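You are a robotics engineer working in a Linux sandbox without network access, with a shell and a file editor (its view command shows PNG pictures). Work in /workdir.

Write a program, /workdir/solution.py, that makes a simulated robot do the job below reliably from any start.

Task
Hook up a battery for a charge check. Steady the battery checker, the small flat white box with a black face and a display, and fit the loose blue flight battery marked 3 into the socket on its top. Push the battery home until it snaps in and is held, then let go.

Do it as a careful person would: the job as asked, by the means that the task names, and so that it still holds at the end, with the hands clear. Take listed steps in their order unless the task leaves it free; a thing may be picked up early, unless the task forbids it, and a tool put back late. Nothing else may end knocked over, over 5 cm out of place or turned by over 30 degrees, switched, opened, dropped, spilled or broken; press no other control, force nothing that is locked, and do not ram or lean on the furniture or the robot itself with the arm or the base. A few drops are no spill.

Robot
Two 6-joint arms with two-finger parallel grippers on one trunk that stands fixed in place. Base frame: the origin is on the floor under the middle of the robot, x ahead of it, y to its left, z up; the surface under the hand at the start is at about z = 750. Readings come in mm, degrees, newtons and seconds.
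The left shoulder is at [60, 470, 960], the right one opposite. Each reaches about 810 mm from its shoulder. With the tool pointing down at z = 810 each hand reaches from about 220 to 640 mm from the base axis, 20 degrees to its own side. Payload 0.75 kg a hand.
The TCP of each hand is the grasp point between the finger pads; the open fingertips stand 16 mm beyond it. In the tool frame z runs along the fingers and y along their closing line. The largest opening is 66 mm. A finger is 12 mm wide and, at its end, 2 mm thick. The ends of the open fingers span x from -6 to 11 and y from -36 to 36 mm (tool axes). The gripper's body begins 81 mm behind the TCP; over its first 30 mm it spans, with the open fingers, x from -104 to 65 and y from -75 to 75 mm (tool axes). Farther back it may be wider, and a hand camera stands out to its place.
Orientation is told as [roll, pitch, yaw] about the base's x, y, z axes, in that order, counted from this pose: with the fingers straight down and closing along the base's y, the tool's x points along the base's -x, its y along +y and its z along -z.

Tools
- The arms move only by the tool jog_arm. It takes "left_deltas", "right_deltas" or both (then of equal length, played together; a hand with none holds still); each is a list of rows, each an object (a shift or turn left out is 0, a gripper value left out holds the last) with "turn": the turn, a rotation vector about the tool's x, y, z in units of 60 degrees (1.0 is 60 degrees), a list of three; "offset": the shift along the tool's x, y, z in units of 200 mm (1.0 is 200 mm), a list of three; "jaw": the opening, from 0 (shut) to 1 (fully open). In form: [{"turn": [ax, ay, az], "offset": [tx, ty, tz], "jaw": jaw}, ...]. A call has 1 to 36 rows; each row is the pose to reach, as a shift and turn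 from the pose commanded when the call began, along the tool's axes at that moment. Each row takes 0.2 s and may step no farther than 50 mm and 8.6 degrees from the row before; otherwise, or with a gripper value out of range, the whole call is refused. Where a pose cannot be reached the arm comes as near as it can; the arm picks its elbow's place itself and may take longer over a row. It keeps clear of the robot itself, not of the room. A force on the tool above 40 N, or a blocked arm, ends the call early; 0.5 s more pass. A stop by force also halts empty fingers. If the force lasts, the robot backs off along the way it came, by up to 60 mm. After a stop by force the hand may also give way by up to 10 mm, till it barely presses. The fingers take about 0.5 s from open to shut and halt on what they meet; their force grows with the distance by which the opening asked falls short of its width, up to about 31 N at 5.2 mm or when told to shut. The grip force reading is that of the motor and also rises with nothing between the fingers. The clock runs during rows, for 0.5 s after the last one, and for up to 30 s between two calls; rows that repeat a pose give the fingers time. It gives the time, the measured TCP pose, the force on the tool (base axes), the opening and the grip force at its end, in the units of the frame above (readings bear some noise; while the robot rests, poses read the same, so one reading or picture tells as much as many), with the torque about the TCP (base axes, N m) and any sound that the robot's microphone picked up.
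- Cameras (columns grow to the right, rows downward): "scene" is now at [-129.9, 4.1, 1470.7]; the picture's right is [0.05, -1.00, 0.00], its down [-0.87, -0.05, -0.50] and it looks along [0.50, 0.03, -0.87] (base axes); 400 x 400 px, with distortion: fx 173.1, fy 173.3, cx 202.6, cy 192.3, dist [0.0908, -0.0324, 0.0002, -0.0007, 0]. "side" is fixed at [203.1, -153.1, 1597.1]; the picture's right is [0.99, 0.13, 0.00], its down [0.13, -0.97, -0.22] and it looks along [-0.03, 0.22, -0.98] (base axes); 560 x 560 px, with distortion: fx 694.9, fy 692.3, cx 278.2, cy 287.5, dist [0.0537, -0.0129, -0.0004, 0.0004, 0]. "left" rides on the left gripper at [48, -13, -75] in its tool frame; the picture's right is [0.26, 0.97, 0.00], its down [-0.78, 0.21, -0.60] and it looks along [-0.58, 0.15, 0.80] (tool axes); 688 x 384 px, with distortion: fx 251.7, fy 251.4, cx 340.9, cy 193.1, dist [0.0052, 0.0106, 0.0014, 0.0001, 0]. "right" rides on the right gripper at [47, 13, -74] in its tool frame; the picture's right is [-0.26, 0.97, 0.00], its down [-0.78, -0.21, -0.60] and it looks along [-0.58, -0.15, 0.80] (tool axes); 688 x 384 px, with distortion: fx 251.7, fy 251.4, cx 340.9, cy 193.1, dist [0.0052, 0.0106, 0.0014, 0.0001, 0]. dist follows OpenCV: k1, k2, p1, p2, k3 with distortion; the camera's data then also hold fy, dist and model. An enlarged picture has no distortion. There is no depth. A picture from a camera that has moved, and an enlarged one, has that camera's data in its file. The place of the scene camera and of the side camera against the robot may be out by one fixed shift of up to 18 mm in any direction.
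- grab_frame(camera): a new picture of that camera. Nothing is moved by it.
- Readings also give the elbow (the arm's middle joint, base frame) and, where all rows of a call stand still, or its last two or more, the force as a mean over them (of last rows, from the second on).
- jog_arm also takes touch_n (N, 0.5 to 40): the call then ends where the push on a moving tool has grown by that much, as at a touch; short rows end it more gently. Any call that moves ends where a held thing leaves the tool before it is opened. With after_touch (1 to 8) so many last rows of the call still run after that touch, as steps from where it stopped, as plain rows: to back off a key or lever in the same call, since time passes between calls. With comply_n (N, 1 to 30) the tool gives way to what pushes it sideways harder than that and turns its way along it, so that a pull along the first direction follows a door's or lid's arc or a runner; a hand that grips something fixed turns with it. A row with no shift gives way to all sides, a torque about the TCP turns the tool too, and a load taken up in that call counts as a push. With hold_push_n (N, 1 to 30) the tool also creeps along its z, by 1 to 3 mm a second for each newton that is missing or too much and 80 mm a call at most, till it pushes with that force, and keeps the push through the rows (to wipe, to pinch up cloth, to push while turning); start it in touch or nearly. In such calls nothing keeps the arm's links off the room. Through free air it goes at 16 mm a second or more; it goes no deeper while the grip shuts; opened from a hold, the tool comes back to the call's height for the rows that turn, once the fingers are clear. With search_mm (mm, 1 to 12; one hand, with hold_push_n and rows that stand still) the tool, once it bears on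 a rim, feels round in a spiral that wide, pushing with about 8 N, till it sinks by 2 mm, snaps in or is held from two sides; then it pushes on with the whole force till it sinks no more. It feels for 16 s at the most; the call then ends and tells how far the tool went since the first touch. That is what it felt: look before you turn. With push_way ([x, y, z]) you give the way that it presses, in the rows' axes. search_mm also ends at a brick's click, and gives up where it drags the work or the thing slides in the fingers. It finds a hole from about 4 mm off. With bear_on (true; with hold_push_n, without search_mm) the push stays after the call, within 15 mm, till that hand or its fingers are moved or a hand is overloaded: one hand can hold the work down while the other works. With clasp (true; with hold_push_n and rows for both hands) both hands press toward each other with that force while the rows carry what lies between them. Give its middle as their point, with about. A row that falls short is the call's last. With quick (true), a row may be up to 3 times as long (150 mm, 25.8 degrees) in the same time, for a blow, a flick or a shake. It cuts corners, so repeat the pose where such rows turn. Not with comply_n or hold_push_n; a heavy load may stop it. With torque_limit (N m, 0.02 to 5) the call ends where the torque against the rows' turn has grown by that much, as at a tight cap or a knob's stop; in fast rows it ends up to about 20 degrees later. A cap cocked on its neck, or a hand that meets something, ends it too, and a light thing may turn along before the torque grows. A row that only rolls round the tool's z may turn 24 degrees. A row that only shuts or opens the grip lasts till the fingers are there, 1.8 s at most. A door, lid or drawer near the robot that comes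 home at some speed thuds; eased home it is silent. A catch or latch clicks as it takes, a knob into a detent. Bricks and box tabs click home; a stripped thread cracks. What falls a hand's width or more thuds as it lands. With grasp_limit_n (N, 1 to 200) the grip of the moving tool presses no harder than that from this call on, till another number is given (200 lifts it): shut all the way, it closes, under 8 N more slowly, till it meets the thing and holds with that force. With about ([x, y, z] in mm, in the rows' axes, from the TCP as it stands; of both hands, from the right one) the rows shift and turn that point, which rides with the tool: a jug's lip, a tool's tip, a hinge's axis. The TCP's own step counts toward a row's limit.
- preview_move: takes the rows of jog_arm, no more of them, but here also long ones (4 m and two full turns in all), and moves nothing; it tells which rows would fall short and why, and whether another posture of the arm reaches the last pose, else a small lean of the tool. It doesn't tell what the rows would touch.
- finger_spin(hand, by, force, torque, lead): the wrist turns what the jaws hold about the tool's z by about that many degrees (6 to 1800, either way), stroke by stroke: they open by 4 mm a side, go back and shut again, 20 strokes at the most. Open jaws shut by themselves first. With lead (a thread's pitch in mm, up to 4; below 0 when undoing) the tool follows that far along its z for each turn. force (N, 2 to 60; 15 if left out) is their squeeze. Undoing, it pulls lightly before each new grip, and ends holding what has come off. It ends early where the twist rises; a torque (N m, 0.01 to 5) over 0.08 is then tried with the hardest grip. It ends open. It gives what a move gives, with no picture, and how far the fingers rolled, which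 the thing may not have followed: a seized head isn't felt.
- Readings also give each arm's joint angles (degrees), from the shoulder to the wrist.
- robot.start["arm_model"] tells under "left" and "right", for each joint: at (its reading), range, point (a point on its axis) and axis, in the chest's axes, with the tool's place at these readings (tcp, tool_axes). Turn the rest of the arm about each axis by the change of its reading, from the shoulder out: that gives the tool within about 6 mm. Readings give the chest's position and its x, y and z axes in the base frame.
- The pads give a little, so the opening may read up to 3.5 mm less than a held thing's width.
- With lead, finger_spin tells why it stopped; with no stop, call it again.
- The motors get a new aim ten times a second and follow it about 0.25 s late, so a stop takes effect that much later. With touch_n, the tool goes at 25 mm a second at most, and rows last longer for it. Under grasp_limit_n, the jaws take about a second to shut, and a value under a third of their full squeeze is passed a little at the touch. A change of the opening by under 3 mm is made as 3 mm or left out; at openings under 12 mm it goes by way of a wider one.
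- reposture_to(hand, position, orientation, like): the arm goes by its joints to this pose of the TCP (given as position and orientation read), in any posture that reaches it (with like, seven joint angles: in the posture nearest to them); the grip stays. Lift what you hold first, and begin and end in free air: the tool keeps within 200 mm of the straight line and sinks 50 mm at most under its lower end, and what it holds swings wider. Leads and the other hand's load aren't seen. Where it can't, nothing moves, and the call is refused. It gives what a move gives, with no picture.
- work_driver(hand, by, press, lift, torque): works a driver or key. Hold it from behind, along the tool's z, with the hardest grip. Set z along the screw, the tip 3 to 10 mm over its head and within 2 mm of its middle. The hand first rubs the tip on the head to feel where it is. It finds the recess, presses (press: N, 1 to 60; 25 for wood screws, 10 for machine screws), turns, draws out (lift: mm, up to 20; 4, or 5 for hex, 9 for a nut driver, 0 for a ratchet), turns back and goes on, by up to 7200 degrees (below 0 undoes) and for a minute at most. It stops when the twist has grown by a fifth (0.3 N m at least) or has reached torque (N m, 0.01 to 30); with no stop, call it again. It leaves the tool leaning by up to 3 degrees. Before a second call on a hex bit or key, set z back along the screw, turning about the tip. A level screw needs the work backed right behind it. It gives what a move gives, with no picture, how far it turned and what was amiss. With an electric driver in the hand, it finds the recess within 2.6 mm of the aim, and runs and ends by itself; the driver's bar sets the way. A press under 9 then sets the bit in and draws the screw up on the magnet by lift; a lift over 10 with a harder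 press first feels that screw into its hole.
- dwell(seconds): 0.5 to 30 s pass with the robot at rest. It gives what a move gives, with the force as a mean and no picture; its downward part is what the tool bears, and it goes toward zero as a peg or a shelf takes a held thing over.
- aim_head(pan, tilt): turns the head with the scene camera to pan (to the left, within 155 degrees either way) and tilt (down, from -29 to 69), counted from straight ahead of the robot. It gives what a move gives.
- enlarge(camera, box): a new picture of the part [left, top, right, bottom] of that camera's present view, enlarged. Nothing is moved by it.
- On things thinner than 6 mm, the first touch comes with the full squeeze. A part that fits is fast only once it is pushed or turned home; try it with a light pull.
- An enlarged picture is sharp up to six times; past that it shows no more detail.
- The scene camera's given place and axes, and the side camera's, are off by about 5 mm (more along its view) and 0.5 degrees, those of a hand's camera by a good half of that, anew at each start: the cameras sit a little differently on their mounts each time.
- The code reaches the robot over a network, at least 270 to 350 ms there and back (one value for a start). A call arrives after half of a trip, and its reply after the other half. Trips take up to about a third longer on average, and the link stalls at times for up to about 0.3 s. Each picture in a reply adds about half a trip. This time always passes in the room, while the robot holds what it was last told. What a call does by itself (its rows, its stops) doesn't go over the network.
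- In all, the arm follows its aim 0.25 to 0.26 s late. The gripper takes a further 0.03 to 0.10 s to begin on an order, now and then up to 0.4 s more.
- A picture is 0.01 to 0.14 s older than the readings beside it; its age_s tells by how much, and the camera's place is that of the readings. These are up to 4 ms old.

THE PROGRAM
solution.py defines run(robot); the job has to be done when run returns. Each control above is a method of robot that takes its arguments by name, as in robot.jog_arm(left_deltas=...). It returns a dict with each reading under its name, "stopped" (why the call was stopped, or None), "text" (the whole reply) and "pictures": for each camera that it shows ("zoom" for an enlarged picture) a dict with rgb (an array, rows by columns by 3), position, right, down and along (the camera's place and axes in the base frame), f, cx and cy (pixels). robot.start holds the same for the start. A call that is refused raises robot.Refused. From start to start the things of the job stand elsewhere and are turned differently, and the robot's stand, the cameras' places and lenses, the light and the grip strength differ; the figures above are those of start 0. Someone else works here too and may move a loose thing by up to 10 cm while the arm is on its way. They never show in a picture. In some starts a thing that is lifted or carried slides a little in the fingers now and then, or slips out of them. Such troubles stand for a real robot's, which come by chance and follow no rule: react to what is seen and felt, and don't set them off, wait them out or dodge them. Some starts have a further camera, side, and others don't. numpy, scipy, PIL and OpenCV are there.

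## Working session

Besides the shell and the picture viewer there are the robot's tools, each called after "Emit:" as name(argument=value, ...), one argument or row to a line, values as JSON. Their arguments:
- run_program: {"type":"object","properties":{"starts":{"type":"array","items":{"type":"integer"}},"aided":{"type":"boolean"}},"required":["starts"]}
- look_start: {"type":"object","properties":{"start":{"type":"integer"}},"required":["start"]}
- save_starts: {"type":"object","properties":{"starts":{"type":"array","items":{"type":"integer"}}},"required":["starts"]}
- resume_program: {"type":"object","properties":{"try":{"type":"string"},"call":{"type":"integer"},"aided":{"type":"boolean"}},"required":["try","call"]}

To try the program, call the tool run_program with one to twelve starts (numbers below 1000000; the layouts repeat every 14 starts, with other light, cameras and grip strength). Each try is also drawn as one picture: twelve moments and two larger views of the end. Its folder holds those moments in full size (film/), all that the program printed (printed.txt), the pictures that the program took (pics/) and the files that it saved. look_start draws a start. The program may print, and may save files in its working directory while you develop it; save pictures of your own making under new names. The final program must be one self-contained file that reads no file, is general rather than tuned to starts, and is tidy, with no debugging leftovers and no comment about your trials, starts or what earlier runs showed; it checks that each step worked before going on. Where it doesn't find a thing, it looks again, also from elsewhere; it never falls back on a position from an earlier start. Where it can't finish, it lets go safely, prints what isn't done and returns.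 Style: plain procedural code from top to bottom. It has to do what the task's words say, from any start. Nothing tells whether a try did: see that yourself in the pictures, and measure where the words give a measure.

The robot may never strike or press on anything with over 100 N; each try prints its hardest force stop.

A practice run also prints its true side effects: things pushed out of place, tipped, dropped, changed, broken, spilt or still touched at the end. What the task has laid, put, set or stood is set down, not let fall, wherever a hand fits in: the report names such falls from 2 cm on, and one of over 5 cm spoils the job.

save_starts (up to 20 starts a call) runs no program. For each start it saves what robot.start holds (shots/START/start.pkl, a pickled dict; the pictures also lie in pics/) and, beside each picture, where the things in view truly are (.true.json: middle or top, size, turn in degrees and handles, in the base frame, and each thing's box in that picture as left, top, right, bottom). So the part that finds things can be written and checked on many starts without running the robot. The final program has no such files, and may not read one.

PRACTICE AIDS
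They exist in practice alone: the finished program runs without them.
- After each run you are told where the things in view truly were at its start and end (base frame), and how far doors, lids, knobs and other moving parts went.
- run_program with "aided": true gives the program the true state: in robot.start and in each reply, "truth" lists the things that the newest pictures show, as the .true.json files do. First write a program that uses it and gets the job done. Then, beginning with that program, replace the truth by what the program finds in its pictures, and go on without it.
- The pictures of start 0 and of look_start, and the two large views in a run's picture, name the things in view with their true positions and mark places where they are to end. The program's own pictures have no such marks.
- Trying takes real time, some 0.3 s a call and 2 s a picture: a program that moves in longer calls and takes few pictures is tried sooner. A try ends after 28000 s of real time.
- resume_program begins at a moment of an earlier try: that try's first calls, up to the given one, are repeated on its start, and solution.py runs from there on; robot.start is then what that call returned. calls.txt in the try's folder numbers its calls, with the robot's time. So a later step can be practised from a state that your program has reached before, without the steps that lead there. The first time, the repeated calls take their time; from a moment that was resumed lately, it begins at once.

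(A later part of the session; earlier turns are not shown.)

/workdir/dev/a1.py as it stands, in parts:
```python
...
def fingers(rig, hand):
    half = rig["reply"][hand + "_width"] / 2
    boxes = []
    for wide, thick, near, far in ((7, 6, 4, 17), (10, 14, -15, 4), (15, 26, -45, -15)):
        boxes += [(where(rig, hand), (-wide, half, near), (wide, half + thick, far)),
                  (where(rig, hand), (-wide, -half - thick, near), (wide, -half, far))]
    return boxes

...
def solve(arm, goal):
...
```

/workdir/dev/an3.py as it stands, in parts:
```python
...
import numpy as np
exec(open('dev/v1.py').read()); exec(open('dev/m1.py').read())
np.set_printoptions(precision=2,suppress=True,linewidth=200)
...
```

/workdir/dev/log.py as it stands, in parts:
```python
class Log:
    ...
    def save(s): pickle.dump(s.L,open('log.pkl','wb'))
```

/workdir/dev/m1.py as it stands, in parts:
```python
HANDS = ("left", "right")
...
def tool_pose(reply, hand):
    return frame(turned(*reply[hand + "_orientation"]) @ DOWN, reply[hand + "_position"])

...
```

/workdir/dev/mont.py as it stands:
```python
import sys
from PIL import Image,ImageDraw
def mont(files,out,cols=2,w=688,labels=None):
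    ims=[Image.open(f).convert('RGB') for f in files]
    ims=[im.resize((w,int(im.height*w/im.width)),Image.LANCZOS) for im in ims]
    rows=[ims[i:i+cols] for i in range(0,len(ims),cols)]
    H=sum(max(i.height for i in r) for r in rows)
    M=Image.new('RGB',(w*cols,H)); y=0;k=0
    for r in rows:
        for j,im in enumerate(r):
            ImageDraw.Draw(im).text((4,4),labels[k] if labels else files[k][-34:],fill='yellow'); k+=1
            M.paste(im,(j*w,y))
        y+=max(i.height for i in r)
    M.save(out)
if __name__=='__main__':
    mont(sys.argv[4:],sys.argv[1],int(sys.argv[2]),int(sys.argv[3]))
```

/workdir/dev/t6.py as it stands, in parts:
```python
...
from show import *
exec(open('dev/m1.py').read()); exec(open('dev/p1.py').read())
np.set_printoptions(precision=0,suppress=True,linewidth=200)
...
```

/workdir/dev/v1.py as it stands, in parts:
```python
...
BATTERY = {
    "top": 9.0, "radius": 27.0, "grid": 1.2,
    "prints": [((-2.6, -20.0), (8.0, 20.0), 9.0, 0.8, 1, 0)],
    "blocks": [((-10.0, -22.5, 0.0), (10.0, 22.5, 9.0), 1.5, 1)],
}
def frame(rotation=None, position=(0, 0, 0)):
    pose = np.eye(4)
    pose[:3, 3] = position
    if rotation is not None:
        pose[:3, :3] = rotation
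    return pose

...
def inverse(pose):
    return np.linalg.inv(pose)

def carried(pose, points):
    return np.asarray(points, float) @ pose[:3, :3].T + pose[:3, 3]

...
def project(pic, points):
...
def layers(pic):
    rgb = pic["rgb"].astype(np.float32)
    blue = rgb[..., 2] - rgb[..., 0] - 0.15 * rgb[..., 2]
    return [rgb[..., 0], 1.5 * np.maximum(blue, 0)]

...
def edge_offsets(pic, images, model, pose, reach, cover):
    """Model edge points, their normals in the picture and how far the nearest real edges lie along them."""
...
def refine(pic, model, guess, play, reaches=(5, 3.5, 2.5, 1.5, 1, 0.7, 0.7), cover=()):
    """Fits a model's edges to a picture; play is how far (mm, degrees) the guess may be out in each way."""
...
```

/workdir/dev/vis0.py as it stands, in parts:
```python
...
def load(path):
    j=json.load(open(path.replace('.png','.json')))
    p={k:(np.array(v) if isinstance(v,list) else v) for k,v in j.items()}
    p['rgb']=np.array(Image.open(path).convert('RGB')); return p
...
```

View /workdir/dev/a.png

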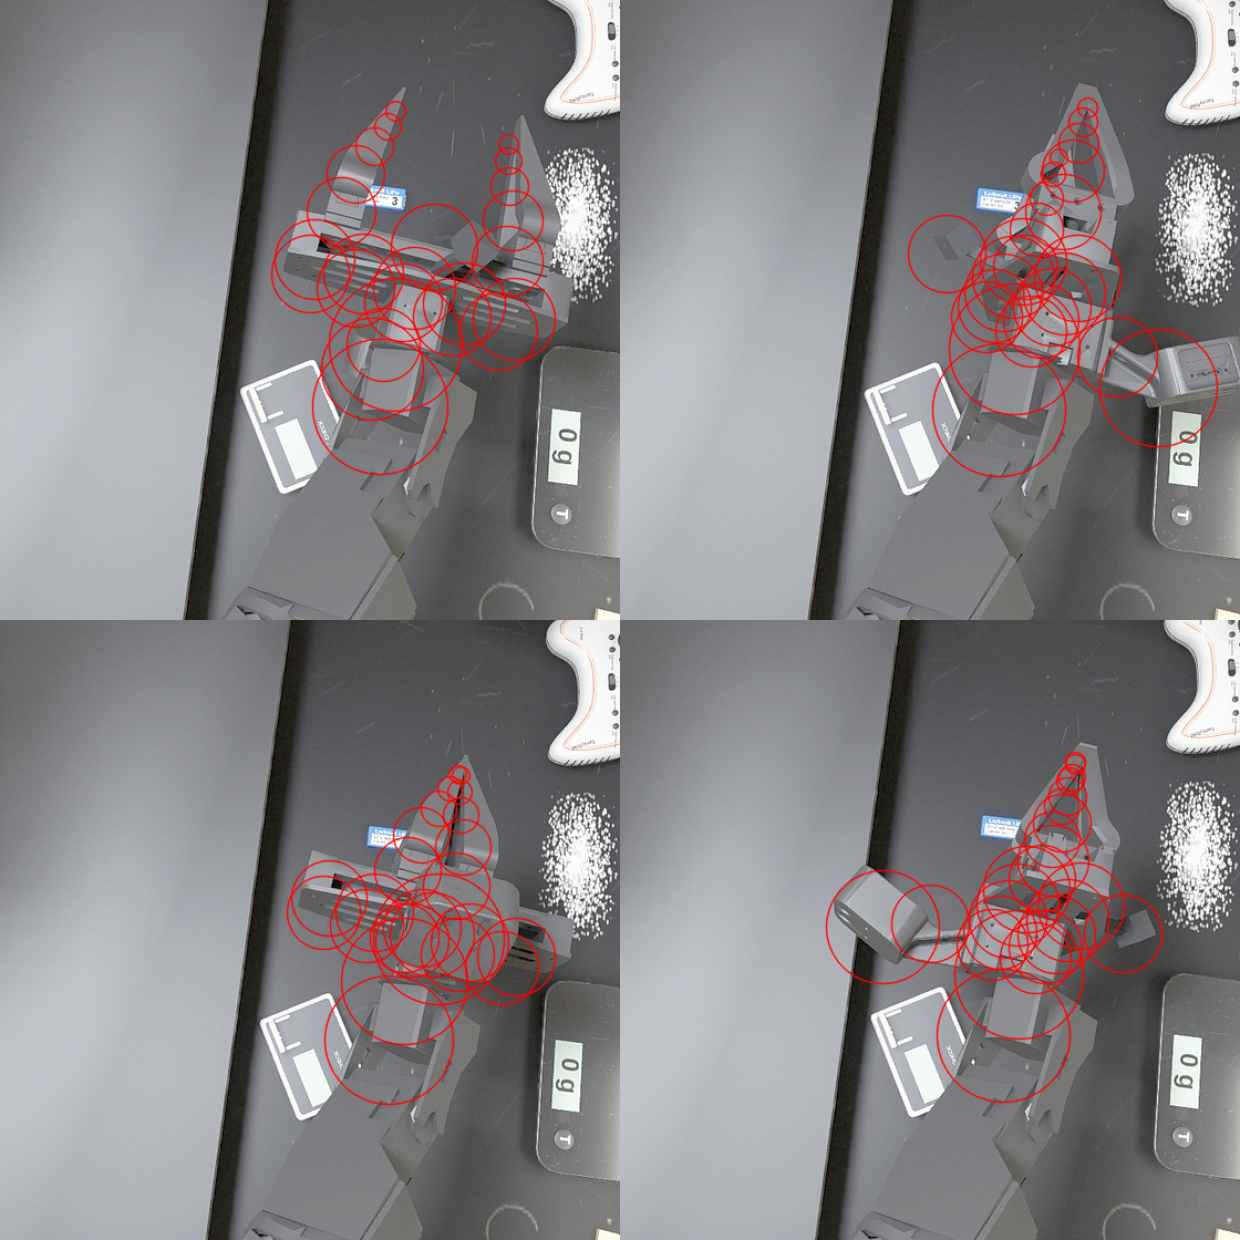

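```bash
cd /workdir; python3 - <<'E'
import pickle,glob,numpy as np
from PIL import Image
N=pickle.load(open('runs/008_start5/notes.pkl','rb'))
a=N[12][0]['rgb'][0:200,330:688]; b=N[20][0]['rgb'][120:320,200:558]; c=N[6][0]['rgb'][90:290,250:608]; d=N[9][0]['rgb'][20:220,280:638]
Image.fromarray(np.vstack([np.hstack([a,b]),np.hstack([c,d])])).resize((1432,800),Image.BICUBIC).save('dev/a.png')
E
grep -h -A12 -i 'checker\|number 3' shots/0/pics/*side*.true.json | tr -d ' \n' | cut -c1-700
```

```text
{"time_s":0.0,"things":[{"name":"batterychecker","centre":[250.0,-112.0,764.0],"size":[95.0,70.0,29.0],"yaw":119.0,"tilt":0,"foot_top_z":[750.0,779.0],"box":[282,369,367,467]},{"name":"whiteremoteelevatorstick","centre":[515.0,230.0,803.0],"handles":[[515.0,230.0,805.0]],"moves":"turns","axis":[0.08,-1.0,0.0],"pivot":[515.0,230.0,780.0],"now":0.0,"shut_open":[0.0,22.0]},{"name":"whiteremoterightsteeringtrimbutton","centre":[496.0,229.0,786.0],"handles":[[496.0,229.0,787.0]],"moves":"slides","axis":[0.0,0.0,-1.0],"now":-0.0,"shut_open":[0.0,1.0],"box":[556,161,561,166]},{"name":"whiteremoteleftsteeringtrimbutton","centre":[495.0,243.0,786.0],"handles":[[495.0,243.0,787.0]],"moves":"slides","a
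```

View /workdir/dev/a.png

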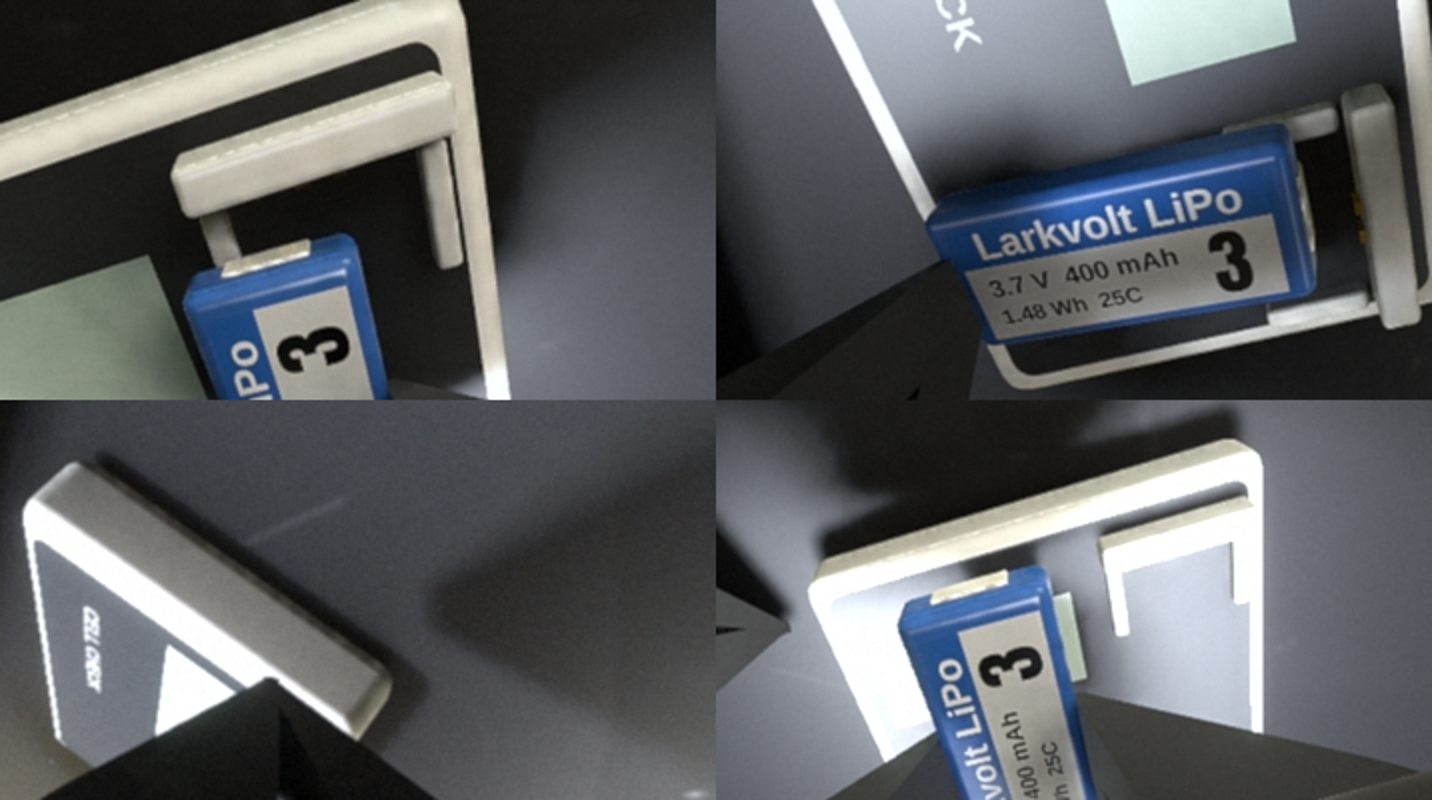

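```bash
cd /workdir; cat > dev/cal.py <<'E'
import sys,pickle; sys.path.insert(0,'dev')
import numpy as np
from scipy.optimize import least_squares
from scipy.sparse import lil_matrix
exec(open('dev/v1.py').read()); exec(open('dev/m1.py').read()); exec(open('dev/p1.py').read()); exec(open('dev/a1.py').read())
np.set_printoptions(precision=2,suppress=True,linewidth=200)
def mkC(p):
    fx,fy,fz,d0,d1,d2,d3,dz,sx,ri,ro,r0,r1,rh,wx,w0,w1,rb,rs=p
    return {"top":20,"prints":[((-fx,-fy),(fx,fy),fz,4.0,-1,0),((d0,d1),(d2,d3),dz,0.8,1,0)],
     "blocks":[((-47.5,-35,0),(47.5,35,20),rb,0),((sx-ro,r0,19),(sx-ri,r1,rh),rs,0),((sx+ri,r0,19),(sx+ro,r1,rh),rs,0),((sx-wx,w0,19),(sx+wx,w1,29),rs,0)]}
def mkB(p):
    l0,l1,ly0,ly1,lz,hx,r=p
    return {"top":9,"prints":[((l0,ly0),(l1,ly1),lz,0.8,1,0)],"blocks":[((-hx,-22.5,0),(hx,22.5,9),r,1)]}
def lines_of(model,eye,which=None):
    L={}
    for n,(low,high,z,corner,bright,layer) in enumerate(model["prints"]):
        for along,across in ((0,1),(1,0)):
            for side,level in ((1,low[across]),(-1,high[across])):
                s=np.array([0,0,z],float); s[along],s[across]=low[along]+corner,level
                L[('p',n,along,side)]=(s,along,high[along]-low[along]-2*corner)
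    for n,(low,high,radius,layer) in enumerate(model["blocks"]):
        core=np.array([np.add(low,radius),np.subtract(high,radius)])
        for along in range(3):
            b,c=(along+1)%3,(along+2)%3
            for i,j in ((0,0),(0,1),(1,0),(1,1)):
                key=('b',n,along,i,j)
                if which is not None and key not in which: continue
                s,out=core[0].copy(),np.zeros(3); s[b],s[c]=core[i,b],core[j,c]; out[b],out[c]=2*i-1,2*j-1
                f=out*(eye-s)
                if which is not None or (f[b]>0)!=(f[c]>0):
                    d=eye-s; nn=np.zeros(3); nn[b],nn[c]=-d[c],d[b]; nn*=np.sign(nn@out)/np.linalg.norm(nn)
                    L[key]=(s+radius*nn,along,core[1,along]-core[0,along])
    return L
kind=sys.argv[1]; mk={'C':mkC,'B':mkB}[kind]
p=np.array({'C':[43.9,31.3,20.2,-40.6,-1.2,6,19,20.4,28.3,11.5,14.5,8,22,24,15.2,23,28,3,0.8],'B':[-2.6,8,-20,20,9.1,10,1.5]}[kind])
sel={'C':{'006_start3':[7,8,9,10,12,20],'007_start5':[8,9,10,11,12],'008_start5':[12,13,14,15,16,17,18,19,20,22,24,30]},
     'B':{'006_start3':[0,1,2,3,4,8,10,20],'007_start5':[1,2,3,4,8,10,12,20],'008_start5':[2,3,9,10,12,14,19,20,21,24]}}[kind]
views=[]
for run,idx in sel.items():
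    N=pickle.load(open(f'runs/{run}/notes.pkl','rb'))
    for i in idx:
        pic,items,text,rep=N[i]; it=dict(items)
        hand=min(HANDS,key=lambda h:np.linalg.norm(np.array(rep[h+'_position'])-pic['position']))
        cover=fingers({'reply':rep},hand)+([(it['B'],*BATTERY['box'])] if kind=='C' and 'B' in it else [])
        views.append([pic,it[kind],cover,run+str(i)])
for rnd in range(3):
    model=mk(p); obs=[]
    for v in views:
        pic,pose,cover,name=v
        pose,sc=refine(pic,model,pose,[8,8,8,5,5,8],(2,1.5,1,.7),cover); v[1]=pose
        images=[cv2.GaussianBlur(i,(0,0),0.8) for i in layers(pic)]
        pts,uv,nrm,off,valid,scale=edge_offsets(pic,images,model,pose,1.0,cover)
        eye=carried(inverse(pose),pic['position']); L=lines_of(model,eye); o=[]
        for key,(s,al,ln) in L.items():
            d=pts-s; t=d[:,al].copy(); d[:,al]=0; m=valid&(np.abs(d).max(1)<1e-6)
            if m.sum()>1: o.append((key,t[m]/ln,uv[m]+off[m,None]*nrm[m],nrm[m]))
        obs.append((o,eye,scale,sc))
    def res_view(p,s,k):
        o,eye,scale,_=obs[k]; pic,pose=views[k][:2]
        pose=pose@frame(Rotation.from_rotvec(s[3:],degrees=True).as_matrix(),s[:3]); L=lines_of(mk(p),eye,[x[0] for x in o])
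        P=np.vstack([L[key][0]+np.outer(t*L[key][2],np.eye(3)[L[key][1]]) for key,t,_,_ in o])
        return ((project(pic,carried(pose,P))-np.vstack([x[2] for x in o]))*np.vstack([x[3] for x in o])).sum(1)
    S=np.zeros((len(views),6)); p0=p.copy()
    for it in range(5):
        H=np.eye(len(p))*1.0; g=(p-p0)*1.0; keep=[]
        for k in range(len(views)):
            r=res_view(p,S[k],k); w=1/(1+(r/0.6)**2)**2
            Jp=np.column_stack([(res_view(p+1e-3*e,S[k],k)-r)/1e-3 for e in np.eye(len(p))]); Js=np.column_stack([(res_view(p,S[k]+1e-3*e,k)-r)/1e-3 for e in np.eye(6)])
            A=np.linalg.inv(Js.T@(w[:,None]*Js)+1e-3*np.eye(6)); Bm=Js.T@(w[:,None]*Jp); c=Js.T@(w*r)
            H+=Jp.T@(w[:,None]*Jp)-Bm.T@A@Bm; g+=Jp.T@(w*r)-Bm.T@A@c; keep.append((A,Bm,c,np.median(np.abs(r))))
        dp=-np.linalg.solve(H,g); p=p+dp
        for k,(A,Bm,c,_) in enumerate(keep): S[k]-=A@(c+Bm@dp)
    for k,v in enumerate(views): v[1]=v[1]@frame(Rotation.from_rotvec(S[k,3:],degrees=True).as_matrix(),S[k,:3])
    print(p,'med',np.mean([x[3] for x in keep]).round(3),'score',np.mean([o[3] for o in obs]).round(3))
print(np.sqrt(np.diag(np.linalg.inv(H)))); print(np.array([o[3] for o in obs]))
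E
time python3 dev/cal.py C; time python3 dev/cal.py B
```

```text
[ 43.41  30.94  19.79 -39.95  -0.99   6.08  19.05  20.29  27.99  11.34  14.33   8.04  21.96  23.93  14.96  22.99  28.01   4.51   1.12] med 0.125 score 0.698
[ 43.4   30.93  19.76 -39.93  -0.99   6.1   19.05  20.27  28.    11.32  14.32   8.02  21.98  24.05  15.02  22.98  28.02   4.57   1.27] med 0.115 score 0.777
[ 43.4   30.93  19.75 -39.93  -0.99   6.09  19.05  20.25  28.    11.31  14.32   8.01  21.98  24.06  15.03  22.97  28.02   4.6    1.31] med 0.112 score 0.776
[0.02 0.01 0.05 0.03 0.02 0.03 0.01 0.06 0.03 0.02 0.02 0.03 0.03 0.09 0.04 0.02 0.02 0.1  0.08]
[0.92 0.12 0.17 0.16 0.17 0.1  0.96 0.97 0.99 0.99 0.99 0.97 0.96 0.96 0.98 0.95 0.84 0.95 0.96 0.95 0.94 0.97 0.89]
[ -2.39   8.09 -19.62  19.79   9.27   9.75   1.26] med 0.155 score 0.828
[ -2.34   8.14 -19.67  19.52   9.06   9.68   1.25] med 0.125 score 0.919
[ -2.33   8.13 -19.65  19.52   9.09   9.67   1.21] med 0.127 score 0.934
[0.02 0.02 0.05 0.03 0.06 0.01 0.08]
[1.   1.   1.   1.   1.   0.99 1.   1.   0.96 0.86 0.86 0.91 0.83 0.92 0.91 0.94 0.88 0.86 0.94 0.94 0.94 0.94 0.86 0.86 0.93 0.94]
real	0m9.442s
user	0m9.364s
sys	0m0.158s

real	0m3.826s
user	0m3.897s
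sys	0m0.076s
```

```bash
cd /workdir; python3 dev/mont.py dev/a.png 2 640 runs/006_start3/note0{07,08,10,20}.jpg
```

```text
(no output)
```

View /workdir/dev/a.png

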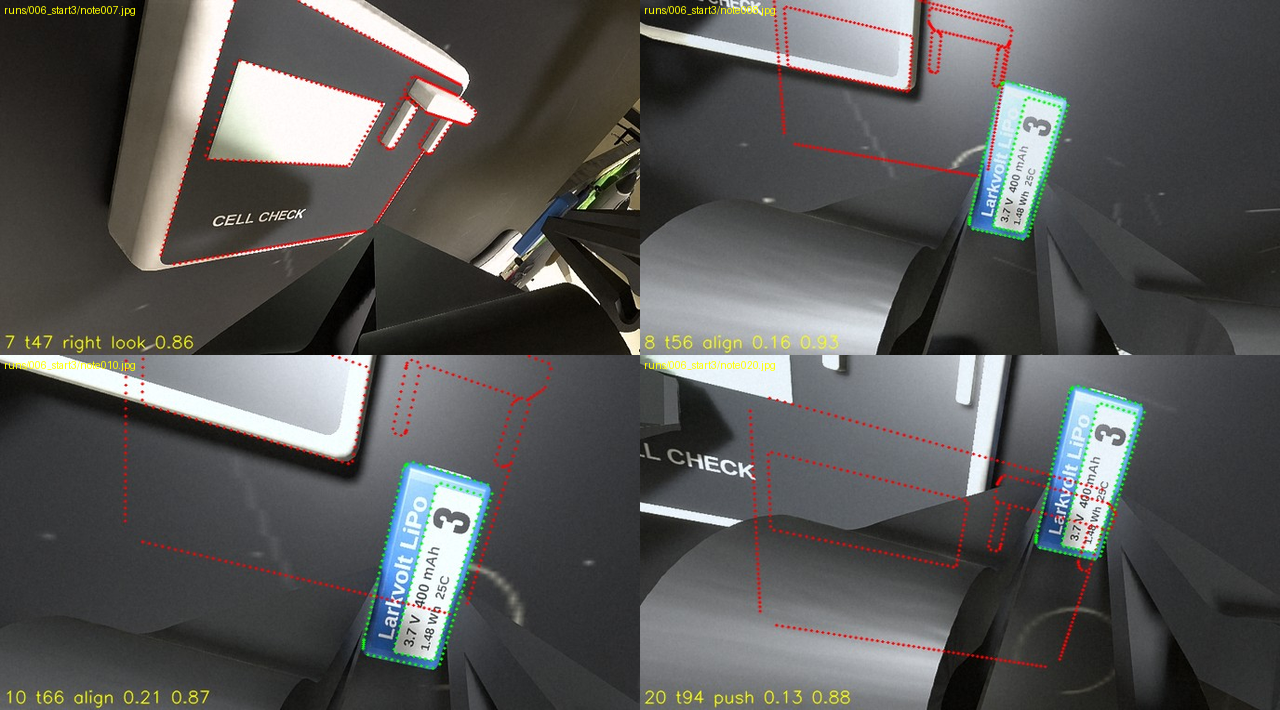

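```bash
mkdir -p /workdir/dev/n && cd /workdir && cat > dev/n/0_head.py <<'E'
"""Steadies the battery checker with one hand and fits flight battery 3 into its socket with the other.

Poses are 4 x 4 matrices in millimetres. In the checker's frame the socket lies toward +x and the battery
slides home along +y; in the battery's frame the connector points along +y. The arms are soft and read
their own pose only roughly, so every fine move is steered by the camera of the hand that makes it.
"""
import cv2
import numpy as np
from scipy.spatial.transform import Rotation

HANDS = ("left", "right")
UP = np.array([0.0, 0.0, 1.0])
DOWN = np.diag([-1.0, 1.0, -1.0])
TIP = 16.0
WIDEST = 66.0

TABLE_Z = 750.0
DECK_EDGE, DECK_TOP = 180.0, 835.0
FACE_Z = 20.0
SOCKET_X = 28.0
WALL_BACK = 28.0
HALF_LENGTH = 22.5

# Prints are flat rectangles (low, high, height, corner, brighter side, layer);
# blocks are rounded boxes (low, high, radius, layer). Layer 0 is brightness and layer 1 is blueness.
CHECKER = {
    "top": FACE_Z, "radius": 66.0, "grid": 0.6, "box": ((-47.5, -35, 0), (47.5, 35, 29)),
    "prints": [((-43.4, -30.9), (43.4, 30.9), FACE_Z, 4.0, -1, 0),
               ((-40.0, -1.0), (6.1, 19.0), FACE_Z + 0.3, 0.8, 1, 0)],
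    "blocks": [((-47.5, -35.0, 0.0), (47.5, 35.0, FACE_Z), 4.5, 0),
               ((13.7, 8.0, FACE_Z - 1), (16.7, 22.0, FACE_Z + 4), 1.3, 0),
               ((39.3, 8.0, FACE_Z - 1), (42.3, 22.0, FACE_Z + 4), 1.3, 0),
               ((13.0, 23.0, FACE_Z - 1), (43.0, WALL_BACK, FACE_Z + 9), 1.3, 0)],
}
BATTERY = {
    "top": 9.0, "radius": 27.0, "grid": 1.2, "box": ((-10, -23, 0), (10, 23, 9)),
    "prints": [((-2.35, -19.6), (8.15, 19.6), 9.1, 0.8, 1, 0)],
    "blocks": [((-9.7, -HALF_LENGTH, 0.0), (9.7, HALF_LENGTH, 9.0), 1.2, 1)],
}


class Setback(Exception):
    """A step did not work out, so the hands have to draw back and begin again."""


# Poses

def frame(rotation=None, position=(0, 0, 0)):
    pose = np.eye(4)
    pose[:3, 3] = position
    if rotation is not None:
        pose[:3, :3] = rotation
    return pose


def turned(x=0.0, y=0.0, z=0.0):
    return Rotation.from_euler("xyz", [x, y, z], degrees=True).as_matrix()


def inverse(pose):
    return np.linalg.inv(pose)


def carried(pose, points):
    return np.asarray(points, float) @ pose[:3, :3].T + pose[:3, 3]


def raised(pose, height):
    return frame(None, UP * height) @ pose


def rotvec(rotation):
    return Rotation.from_matrix(rotation).as_rotvec(degrees=True)


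def heading(pose):
    return np.degrees(np.arctan2(pose[1, 0], pose[0, 0]))


def gap(a, b):
    return np.linalg.norm(a[:3, 3] - b[:3, 3]), np.linalg.norm(rotvec(a[:3, :3].T @ b[:3, :3]))


def between(a, b, part):
    turn = Rotation.from_rotvec(rotvec(a[:3, :3].T @ b[:3, :3]) * part, degrees=True).as_matrix()
    return frame(a[:3, :3] @ turn, a[:3, 3] + part * (b[:3, 3] - a[:3, 3]))


def corners(pose, low, high):
    return carried(pose, [(x, y, z) for x in (low[0], high[0]) for y in (low[1], high[1]) for z in (low[2], high[2])])


def in_socket(y=0.0, z=0.0):
    return frame(None, (SOCKET_X, y, FACE_Z + z))


E
cat > dev/n/2_arm.py <<'E'
# The arms' shape and reach

JOINT_LOW = np.array([-150.0, 9.0, 16.0, -175.0, 10.0, -175.0])
JOINT_HIGH = np.array([150.0, 150.0, 160.0, 175.0, 126.0, 175.0])
JOINT_SPARE = np.array([5.0, 2.5, 13.0, 9.0, 9.0, 9.0])


def arm_from(start, hand):
    model = start["arm_model"][hand]
    chest = frame(np.array(start["chest axes"]).T, start["chest position"])
    chain = carried(chest, [model["point"][1], model["point"][3], model["point"][5], model["tcp"]])
    return {"shoulder": chain[0], "links": np.linalg.norm(np.diff(chain, axis=0), axis=1)}


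def joints_for(arm, poses):
    """Waist, shoulder, elbow, forearm roll, wrist bend and tool roll for each of these tool poses."""
    poses = np.reshape(poses, (-1, 4, 4))
    upper, fore, hand = arm["links"]
    x, y, z = (poses[:, :3, 3] - hand * poses[:, :3, 2] - arm["shoulder"]).T
    span = np.clip(np.sqrt(x * x + y * y + z * z), 50, upper + fore - 0.01)
    waist = np.arctan2(y, x)
    rise = np.arctan2(z, np.hypot(x, y)) + np.arccos((span ** 2 + upper ** 2 - fore ** 2) / (2 * span * upper))
    elbow = np.arccos((span ** 2 - upper ** 2 - fore ** 2) / (2 * upper * fore))
    forearm = Rotation.from_euler("ZY", np.c_[waist, elbow - rise])
    wrist = (forearm.inv() * Rotation.from_matrix(poses[:, :3, :3] @ turned(y=-90))).as_euler("XYX")
    return np.degrees(np.c_[waist, rise, elbow, wrist])


def poses_for(arm, joints):
    """The tool poses, and the forearm's directions, at these joint angles."""
    joints = np.reshape(joints, (-1, 6))
    waist, rise, elbow = joints[:, :3].T
    upper = Rotation.from_euler("ZY", np.c_[waist, -rise], degrees=True)
    forearm = Rotation.from_euler("ZY", np.c_[waist, elbow - rise], degrees=True)
    hand = forearm * Rotation.from_euler("XYX", joints[:, 3:], degrees=True)
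    poses = np.tile(np.eye(4), (len(joints), 1, 1))
    poses[:, :3, :3] = hand.as_matrix() @ turned(y=90)
    poses[:, :3, 3] = arm["shoulder"] + sum(link.apply([length, 0, 0])
                                            for link, length in zip((upper, forearm, hand), arm["links"]))
    return poses, forearm.apply([1, 0, 0])


def in_reach(arm, poses, spare=1.0):
    joints = joints_for(arm, poses)
    return ((joints > JOINT_LOW + spare * JOINT_SPARE) & (joints < JOINT_HIGH - spare * JOINT_SPARE)).all(1)


def balls_of(arm, poses, opening):
    """Centres and radii of balls that cover hand and forearm at each pose; the first 16 are the fingers."""
    balls = [(x, side * (opening / 2 + y), z, radius) for side in (-1, 1) for x, y, z, radius in
             ((0, 1, 11, 6), (0, 3, 0, 9), (-6, 7, -16, 11), (6, 7, -16, 11),
              (-11, 12, -36, 15), (11, 12, -36, 15), (-7, 11, -62, 16), (7, 11, -62, 16))]
    balls += [(x, y, -95, 20) for x in (-11, 11) for y in (-60, -36, -12, 12, 36, 60)]
    balls += [(54, -12, -82, 15), (54, 12, -82, 15), (-45, 0, -120, 16), (-84, 0, -122, 31),
              (0, 0, -130, 30), (0, 0, -165, 32)]
    balls, poses = np.array(balls, float), np.reshape(poses, (-1, 4, 4))
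    centres = balls[:, :3] @ poses[:, :3, :3].transpose(0, 2, 1) + poses[:, None, :3, 3]
    wrist = poses[:, :3, 3] - arm["links"][2] * poses[:, :3, 2]
    forearm = poses_for(arm, joints_for(arm, poses))[1]
    centres = np.concatenate([centres] + [(wrist - back * forearm)[:, None] for back in range(0, 201, 50)], 1)
    return centres, np.r_[balls[:, 3], 38, 42, 44, 44, 44]


def room_around(balls):
    """Clearance of each posture from the robot's deck and, but for the fingers, from the bench and its clutter."""
    centres, radii = balls
    x, z = centres[..., 0], centres[..., 2]
    deck = np.hypot(np.maximum(x - DECK_EDGE, 0), np.maximum(z - DECK_TOP, 0)) - radii
    bench = z - radii - TABLE_Z - np.interp(x + radii, (420, 480), (0, 30))
    return np.minimum(deck.min(1), bench[:, 16:].min(1))


def room_between(these, those):
    """Clearance of each of these postures from all of those."""
    room = np.full(len(these[0]), np.inf)
    for centres in those[0]:
        distance = np.linalg.norm(these[0][:, :, None] - centres, axis=-1) - these[1][:, None] - those[1]
        room = np.minimum(room, distance.min((1, 2)))
    return room


# Planning

LEANS = (0, -12, 12, -24, 24)
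LAY_Y = -4.5


def grip_pose(lean):
    """The tool on the battery: fingers across it, tips just above its underside, camera toward its connector."""
    axes = turned(x=lean) @ turned(z=-90) @ DOWN
    return frame(axes, (0, -3.0, 2.0 + 3 * abs(np.sin(np.radians(lean)))) - TIP * axes[:, 2])


def pinch_pose(turn, lean):
    """The tool on the checker with one fingertip behind the battery's tail and one behind the socket's wall."""
    axes = turned(y=lean) @ turned(z=turn) @ DOWN
    return frame(axes, (SOCKET_X, 0.0, FACE_Z + 3.0 + 3 * abs(np.sin(np.radians(lean)))) - TIP * axes[:, 2])


def steady_poses():
    """Ways to press the shut fingertips on the checker's face with the hand's camera well above it."""
    way, lean, roll = np.mgrid[0:360:15, 30:55:8, 0:360:20].reshape(3, -1)
    axes = Rotation.from_euler("ZYZ", np.c_[way, lean, roll], degrees=True).as_matrix() @ DOWN
    axes = axes[(axes @ (48, 0, -75 - TIP))[:, 2] > 52]
    poses = []
    for spot in ((-35, -21), (-35, 0), (-35, 22), (-12, -22), (-12, 23)):
        poses.append(np.tile(np.eye(4), (len(axes), 1, 1)))
        poses[-1][:, :3, :3] = axes
        poses[-1][:, :3, 3] = (*spot, FACE_Z + 3) - TIP * axes[:, :, 2]
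    return np.concatenate(poses)


def fitting_plans(rig, checker):
    """For each hand and lean of its grip, the pinch and the other hand's steadying pose that leave most room."""
    plans = []
    for fit, hold in (HANDS, HANDS[::-1]):
        steady = steady_poses()
        steady = steady[in_reach(rig[hold], checker @ steady) & in_reach(rig[hold], raised(checker, 60) @ steady, 0.3)]
        steady = steady[room_around(balls_of(rig[hold], checker @ steady, 0)) > 12]
        if not len(steady):
            continue
        holding = balls_of(rig[hold], checker @ steady, 0)

        def room_for(pose, opening):
            poses = np.array([checker @ pose, raised(checker, 35) @ pose])
            if not in_reach(rig[fit], poses).all():
                return np.full(len(steady), -np.inf)
            fitting = balls_of(rig[fit], poses, opening)
            return np.minimum(room_between(holding, fitting), room_around(fitting).min() + 5)

        pinches = [(turn, lean) for turn in (0, 180) for lean in (0, 12, 24, -12, -24)]
        pinch_room = np.array([np.minimum(room_for(pinch_pose(turn, lean), WIDEST), 35) - abs(lean) / 6 - turn / 60
                               for turn, lean in pinches])
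        spare = np.minimum(room_around(holding), 35) / 3 + steady[:, 2, 0] * 3
        for lean in LEANS:
            lay_room = np.minimum(room_for(in_socket(LAY_Y) @ grip_pose(lean), 34), 35) - abs(lean) / 4
            room = np.minimum(lay_room, pinch_room.max(0))
            best = (room + spare).argmax()
            if room[best] > 0:
                plans.append({"fit": fit, "hold": hold, "lean": lean, "room": room[best], "steady": steady[best],
                              "pinch": pinch_pose(*pinches[pinch_room[:, best].argmax()])})
    return plans


E
cat > dev/t7.py <<'E'
import sys,pickle,time
exec(open('dev/n/0_head.py').read()); exec(open('dev/n/2_arm.py').read())
np.set_printoptions(precision=1,suppress=True,linewidth=200)
st=pickle.load(open('shots/0/start.pkl','rb')); rig={h:arm_from(st,h) for h in HANDS}
for h in HANDS:
    T=frame(turned(*st[h+'_orientation'])@DOWN,st[h+'_position']); q=joints_for(rig[h],T); print(q,st[h+'_joint angles'],np.abs(poses_for(rig[h],q)[0][0]-T).max(),rig[h])
Ls=[(250,-112,119),(314,24,177),(292,-45,5),(284,-10,76),(276,-23,129),(277,-29,-74),(285,-45,-21),(380,-37,178),(264,-70,50),(367,-2,56),(349,19,-152),(370,-35,158),(299,-69,161),(272,-91,132),(285,-176,118),(343,-120,-23),(248,-69,77),(269,-95,-73)]
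for x,y,yaw in Ls:
    t=time.time(); P=fitting_plans(rig,frame(turned(z=yaw),[x,y,750]))
    print(x,y,yaw,' '.join(f"{p['fit'][0]}{p['lean']}:{p['room']:.0f}" for p in P),'%.1fs'%(time.time()-t))
E
python3 dev/t7.py
```

```text
[[-42.1  64.8  73.8   0.   81.7 -42. ]] [42.1, 14.0, 0.0, 85.1, 0.0, 81.7, 42.0] 1.1368683772161603e-13 {'shoulder': array([ 60.1, 470. , 960. ]), 'links': array([305.9, 300. , 199.7])}
[[50.9 67.5 67.6 -0.  90.6 50.8]] [50.9, 11.3, 0.0, 78.7, 0.0, 90.7, 50.8] 2.2737367544323206e-13 {'shoulder': array([  59.9, -470. ,  960. ]), 'links': array([305.8, 300. , 199.7])}
250 -112 119  2.5s
314 24 177 l0:32 l-12:20 l12:28 l-24:2 l24:28 r0:17 r-12:28 r-24:28 5.3s
292 -45 5 l0:2 l-12:3 l-24:3 r12:9 r24:18 3.5s
284 -10 76 l0:27 l-12:28 l12:22 l-24:13 l24:20 4.2s
276 -23 129 l0:24 l-12:16 l12:26 l24:26 r0:15 r-12:15 4.3s
277 -29 -74 r0:35 r-12:22 r12:26 r-24:14 3.2s
285 -45 -21  2.8s
380 -37 178 l0:21 l12:30 l24:28 r0:9 r-12:19 r-24:23 4.1s
264 -70 50 l0:26 l-12:32 l-24:16 3.0s
367 -2 56 l0:33 l-12:28 l-24:29 2.7s
349 19 -152 r0:18 r-12:31 r12:6 r-24:29 4.7s
370 -35 158 l0:31 l12:30 l24:28 r0:6 r-12:12 r-24:20 4.6s
299 -69 161 l0:35 l12:28 l24:28 r0:17 r-12:28 4.6s
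272 -91 132 l0:22 l12:22 l24:22 r-12:3 4.2s
285 -176 118  0.9s
343 -120 -23 r0:33 r-12:20 r12:32 r-24:4 1.5s
248 -69 77 l0:19 l-12:11 l12:19 3.1s
269 -95 -73 r0:35 r-12:22 r12:26 r-24:14 1.8s
```

```bash
cd /workdir && cat > dev/t8.py <<'E'
import sys,pickle,time
exec(open('dev/n/0_head.py').read()); exec(open('dev/n/2_arm.py').read())
st=pickle.load(open('shots/0/start.pkl','rb')); rig={h:arm_from(st,h) for h in HANDS}
SP=steady_poses()
def table(checker):
    out={}
    for fit,hold in (HANDS,HANDS[::-1]):
        steady=SP[in_reach(rig[hold], checker @ SP) & in_reach(rig[hold], raised(checker, 60) @ SP, 0.3)]
        if len(steady): steady = steady[room_around(balls_of(rig[hold], checker @ steady, 0)) > 12]
        if not len(steady): continue
        holding = balls_of(rig[hold], checker @ steady, 0)
        for turn in (0,180):
            for lean in (0,12,24,36,-12,-24,-36):
                P=np.array([checker@pinch_pose(turn,lean),raised(checker,25)@pinch_pose(turn,lean)])
                if not in_reach(rig[fit],P).all(): continue
                f=balls_of(rig[fit],P,66); r=np.minimum(room_between(holding,f),room_around(f).min()+5).max()
                out[fit[0],turn,lean]=r
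    return out
if __name__=='__main__':
  Ls=[(250,-112,119),(314,24,177),(292,-45,5),(284,-10,76),(276,-23,129),(277,-29,-74),(285,-45,-21),(380,-37,178),(264,-70,50),(367,-2,56),(349,19,-152),(370,-35,158),(299,-69,161),(272,-91,132),(285,-176,118),(343,-120,-23),(248,-69,77),(269,-95,-73)]
  for x,y,yaw in Ls:
    o=table(frame(turned(z=yaw),[x,y,750])); print(x,y,yaw,' '.join(f'{k[0]}{k[1]}/{k[2]}:{v:.0f}' for k,v in o.items() if v>12))
E
python3 dev/t8.py
```

```text
250 -112 119 
314 24 177 l0/0:33 l0/12:30 l0/-12:17 l180/0:22 l180/12:30 r0/0:22 r0/12:30 r180/0:22 r180/12:30
292 -45 5 r0/12:15 r0/24:20 r0/36:25 r180/12:15 r180/24:20 r180/36:25
284 -10 76 l0/0:39 l0/12:57 l0/24:60 l0/36:59 l0/-12:21 l180/0:29 l180/12:51 l180/24:60 l180/36:59
276 -23 129 l0/0:26 l0/12:20 l0/-12:22 l180/0:24 l180/12:20 r0/12:15 r180/12:15
277 -29 -74 r0/0:40 r0/12:51 r0/24:55 r0/36:56 r0/-12:22 r180/0:30 r180/12:51 r180/24:55 r180/36:56
285 -45 -21 r0/0:15 r0/12:33 r0/24:44 r0/36:31 r180/12:33 r180/24:44 r180/36:48
380 -37 178 l0/12:33 l0/24:24 l180/12:29 l180/24:46 l180/36:57 r0/12:29 r0/24:24 r180/12:29 r180/24:46 r180/36:54
264 -70 50 l0/0:36 l0/12:54 l0/24:56 l0/36:58 l180/0:29 l180/12:47 l180/24:56 l180/36:58
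367 -2 56 l0/0:40 l0/12:57 l0/24:60 l0/36:31 l0/-12:21 l180/0:23 l180/12:51 l180/24:63 l180/36:40
349 19 -152 l0/24:15 l180/12:13 l180/24:29 l180/36:39 r0/0:32 r0/12:47 r0/24:15 r0/-12:20 r180/0:22 r180/12:41 r180/24:50 r180/36:39
370 -35 158 l0/0:33 l0/12:45 l0/24:25 l180/0:22 l180/12:36 l180/24:56 l180/36:56 r0/24:25 r180/12:12 r180/24:29 r180/36:39
299 -69 161 l0/0:37 l0/12:30 l180/0:30 l180/12:20 r0/0:22 r0/12:30 r180/0:22 r180/12:20
272 -91 132 l0/0:22 l0/12:15 l180/0:22 l180/12:15
285 -176 118 l180/24:23
343 -120 -23 r0/0:33 r0/12:45 r0/24:57 r0/36:31 r0/-12:17 r180/0:25 r180/12:45 r180/24:55 r180/36:32
248 -69 77 l0/0:18 l0/12:20 l0/24:23 l0/36:25 l180/0:18 l180/12:20 l180/24:23 l180/36:25
269 -95 -73 r0/0:40 r0/12:44 r0/24:47 r0/36:50 r0/-12:22 r180/0:30 r180/12:44 r180/24:47 r180/36:50
```

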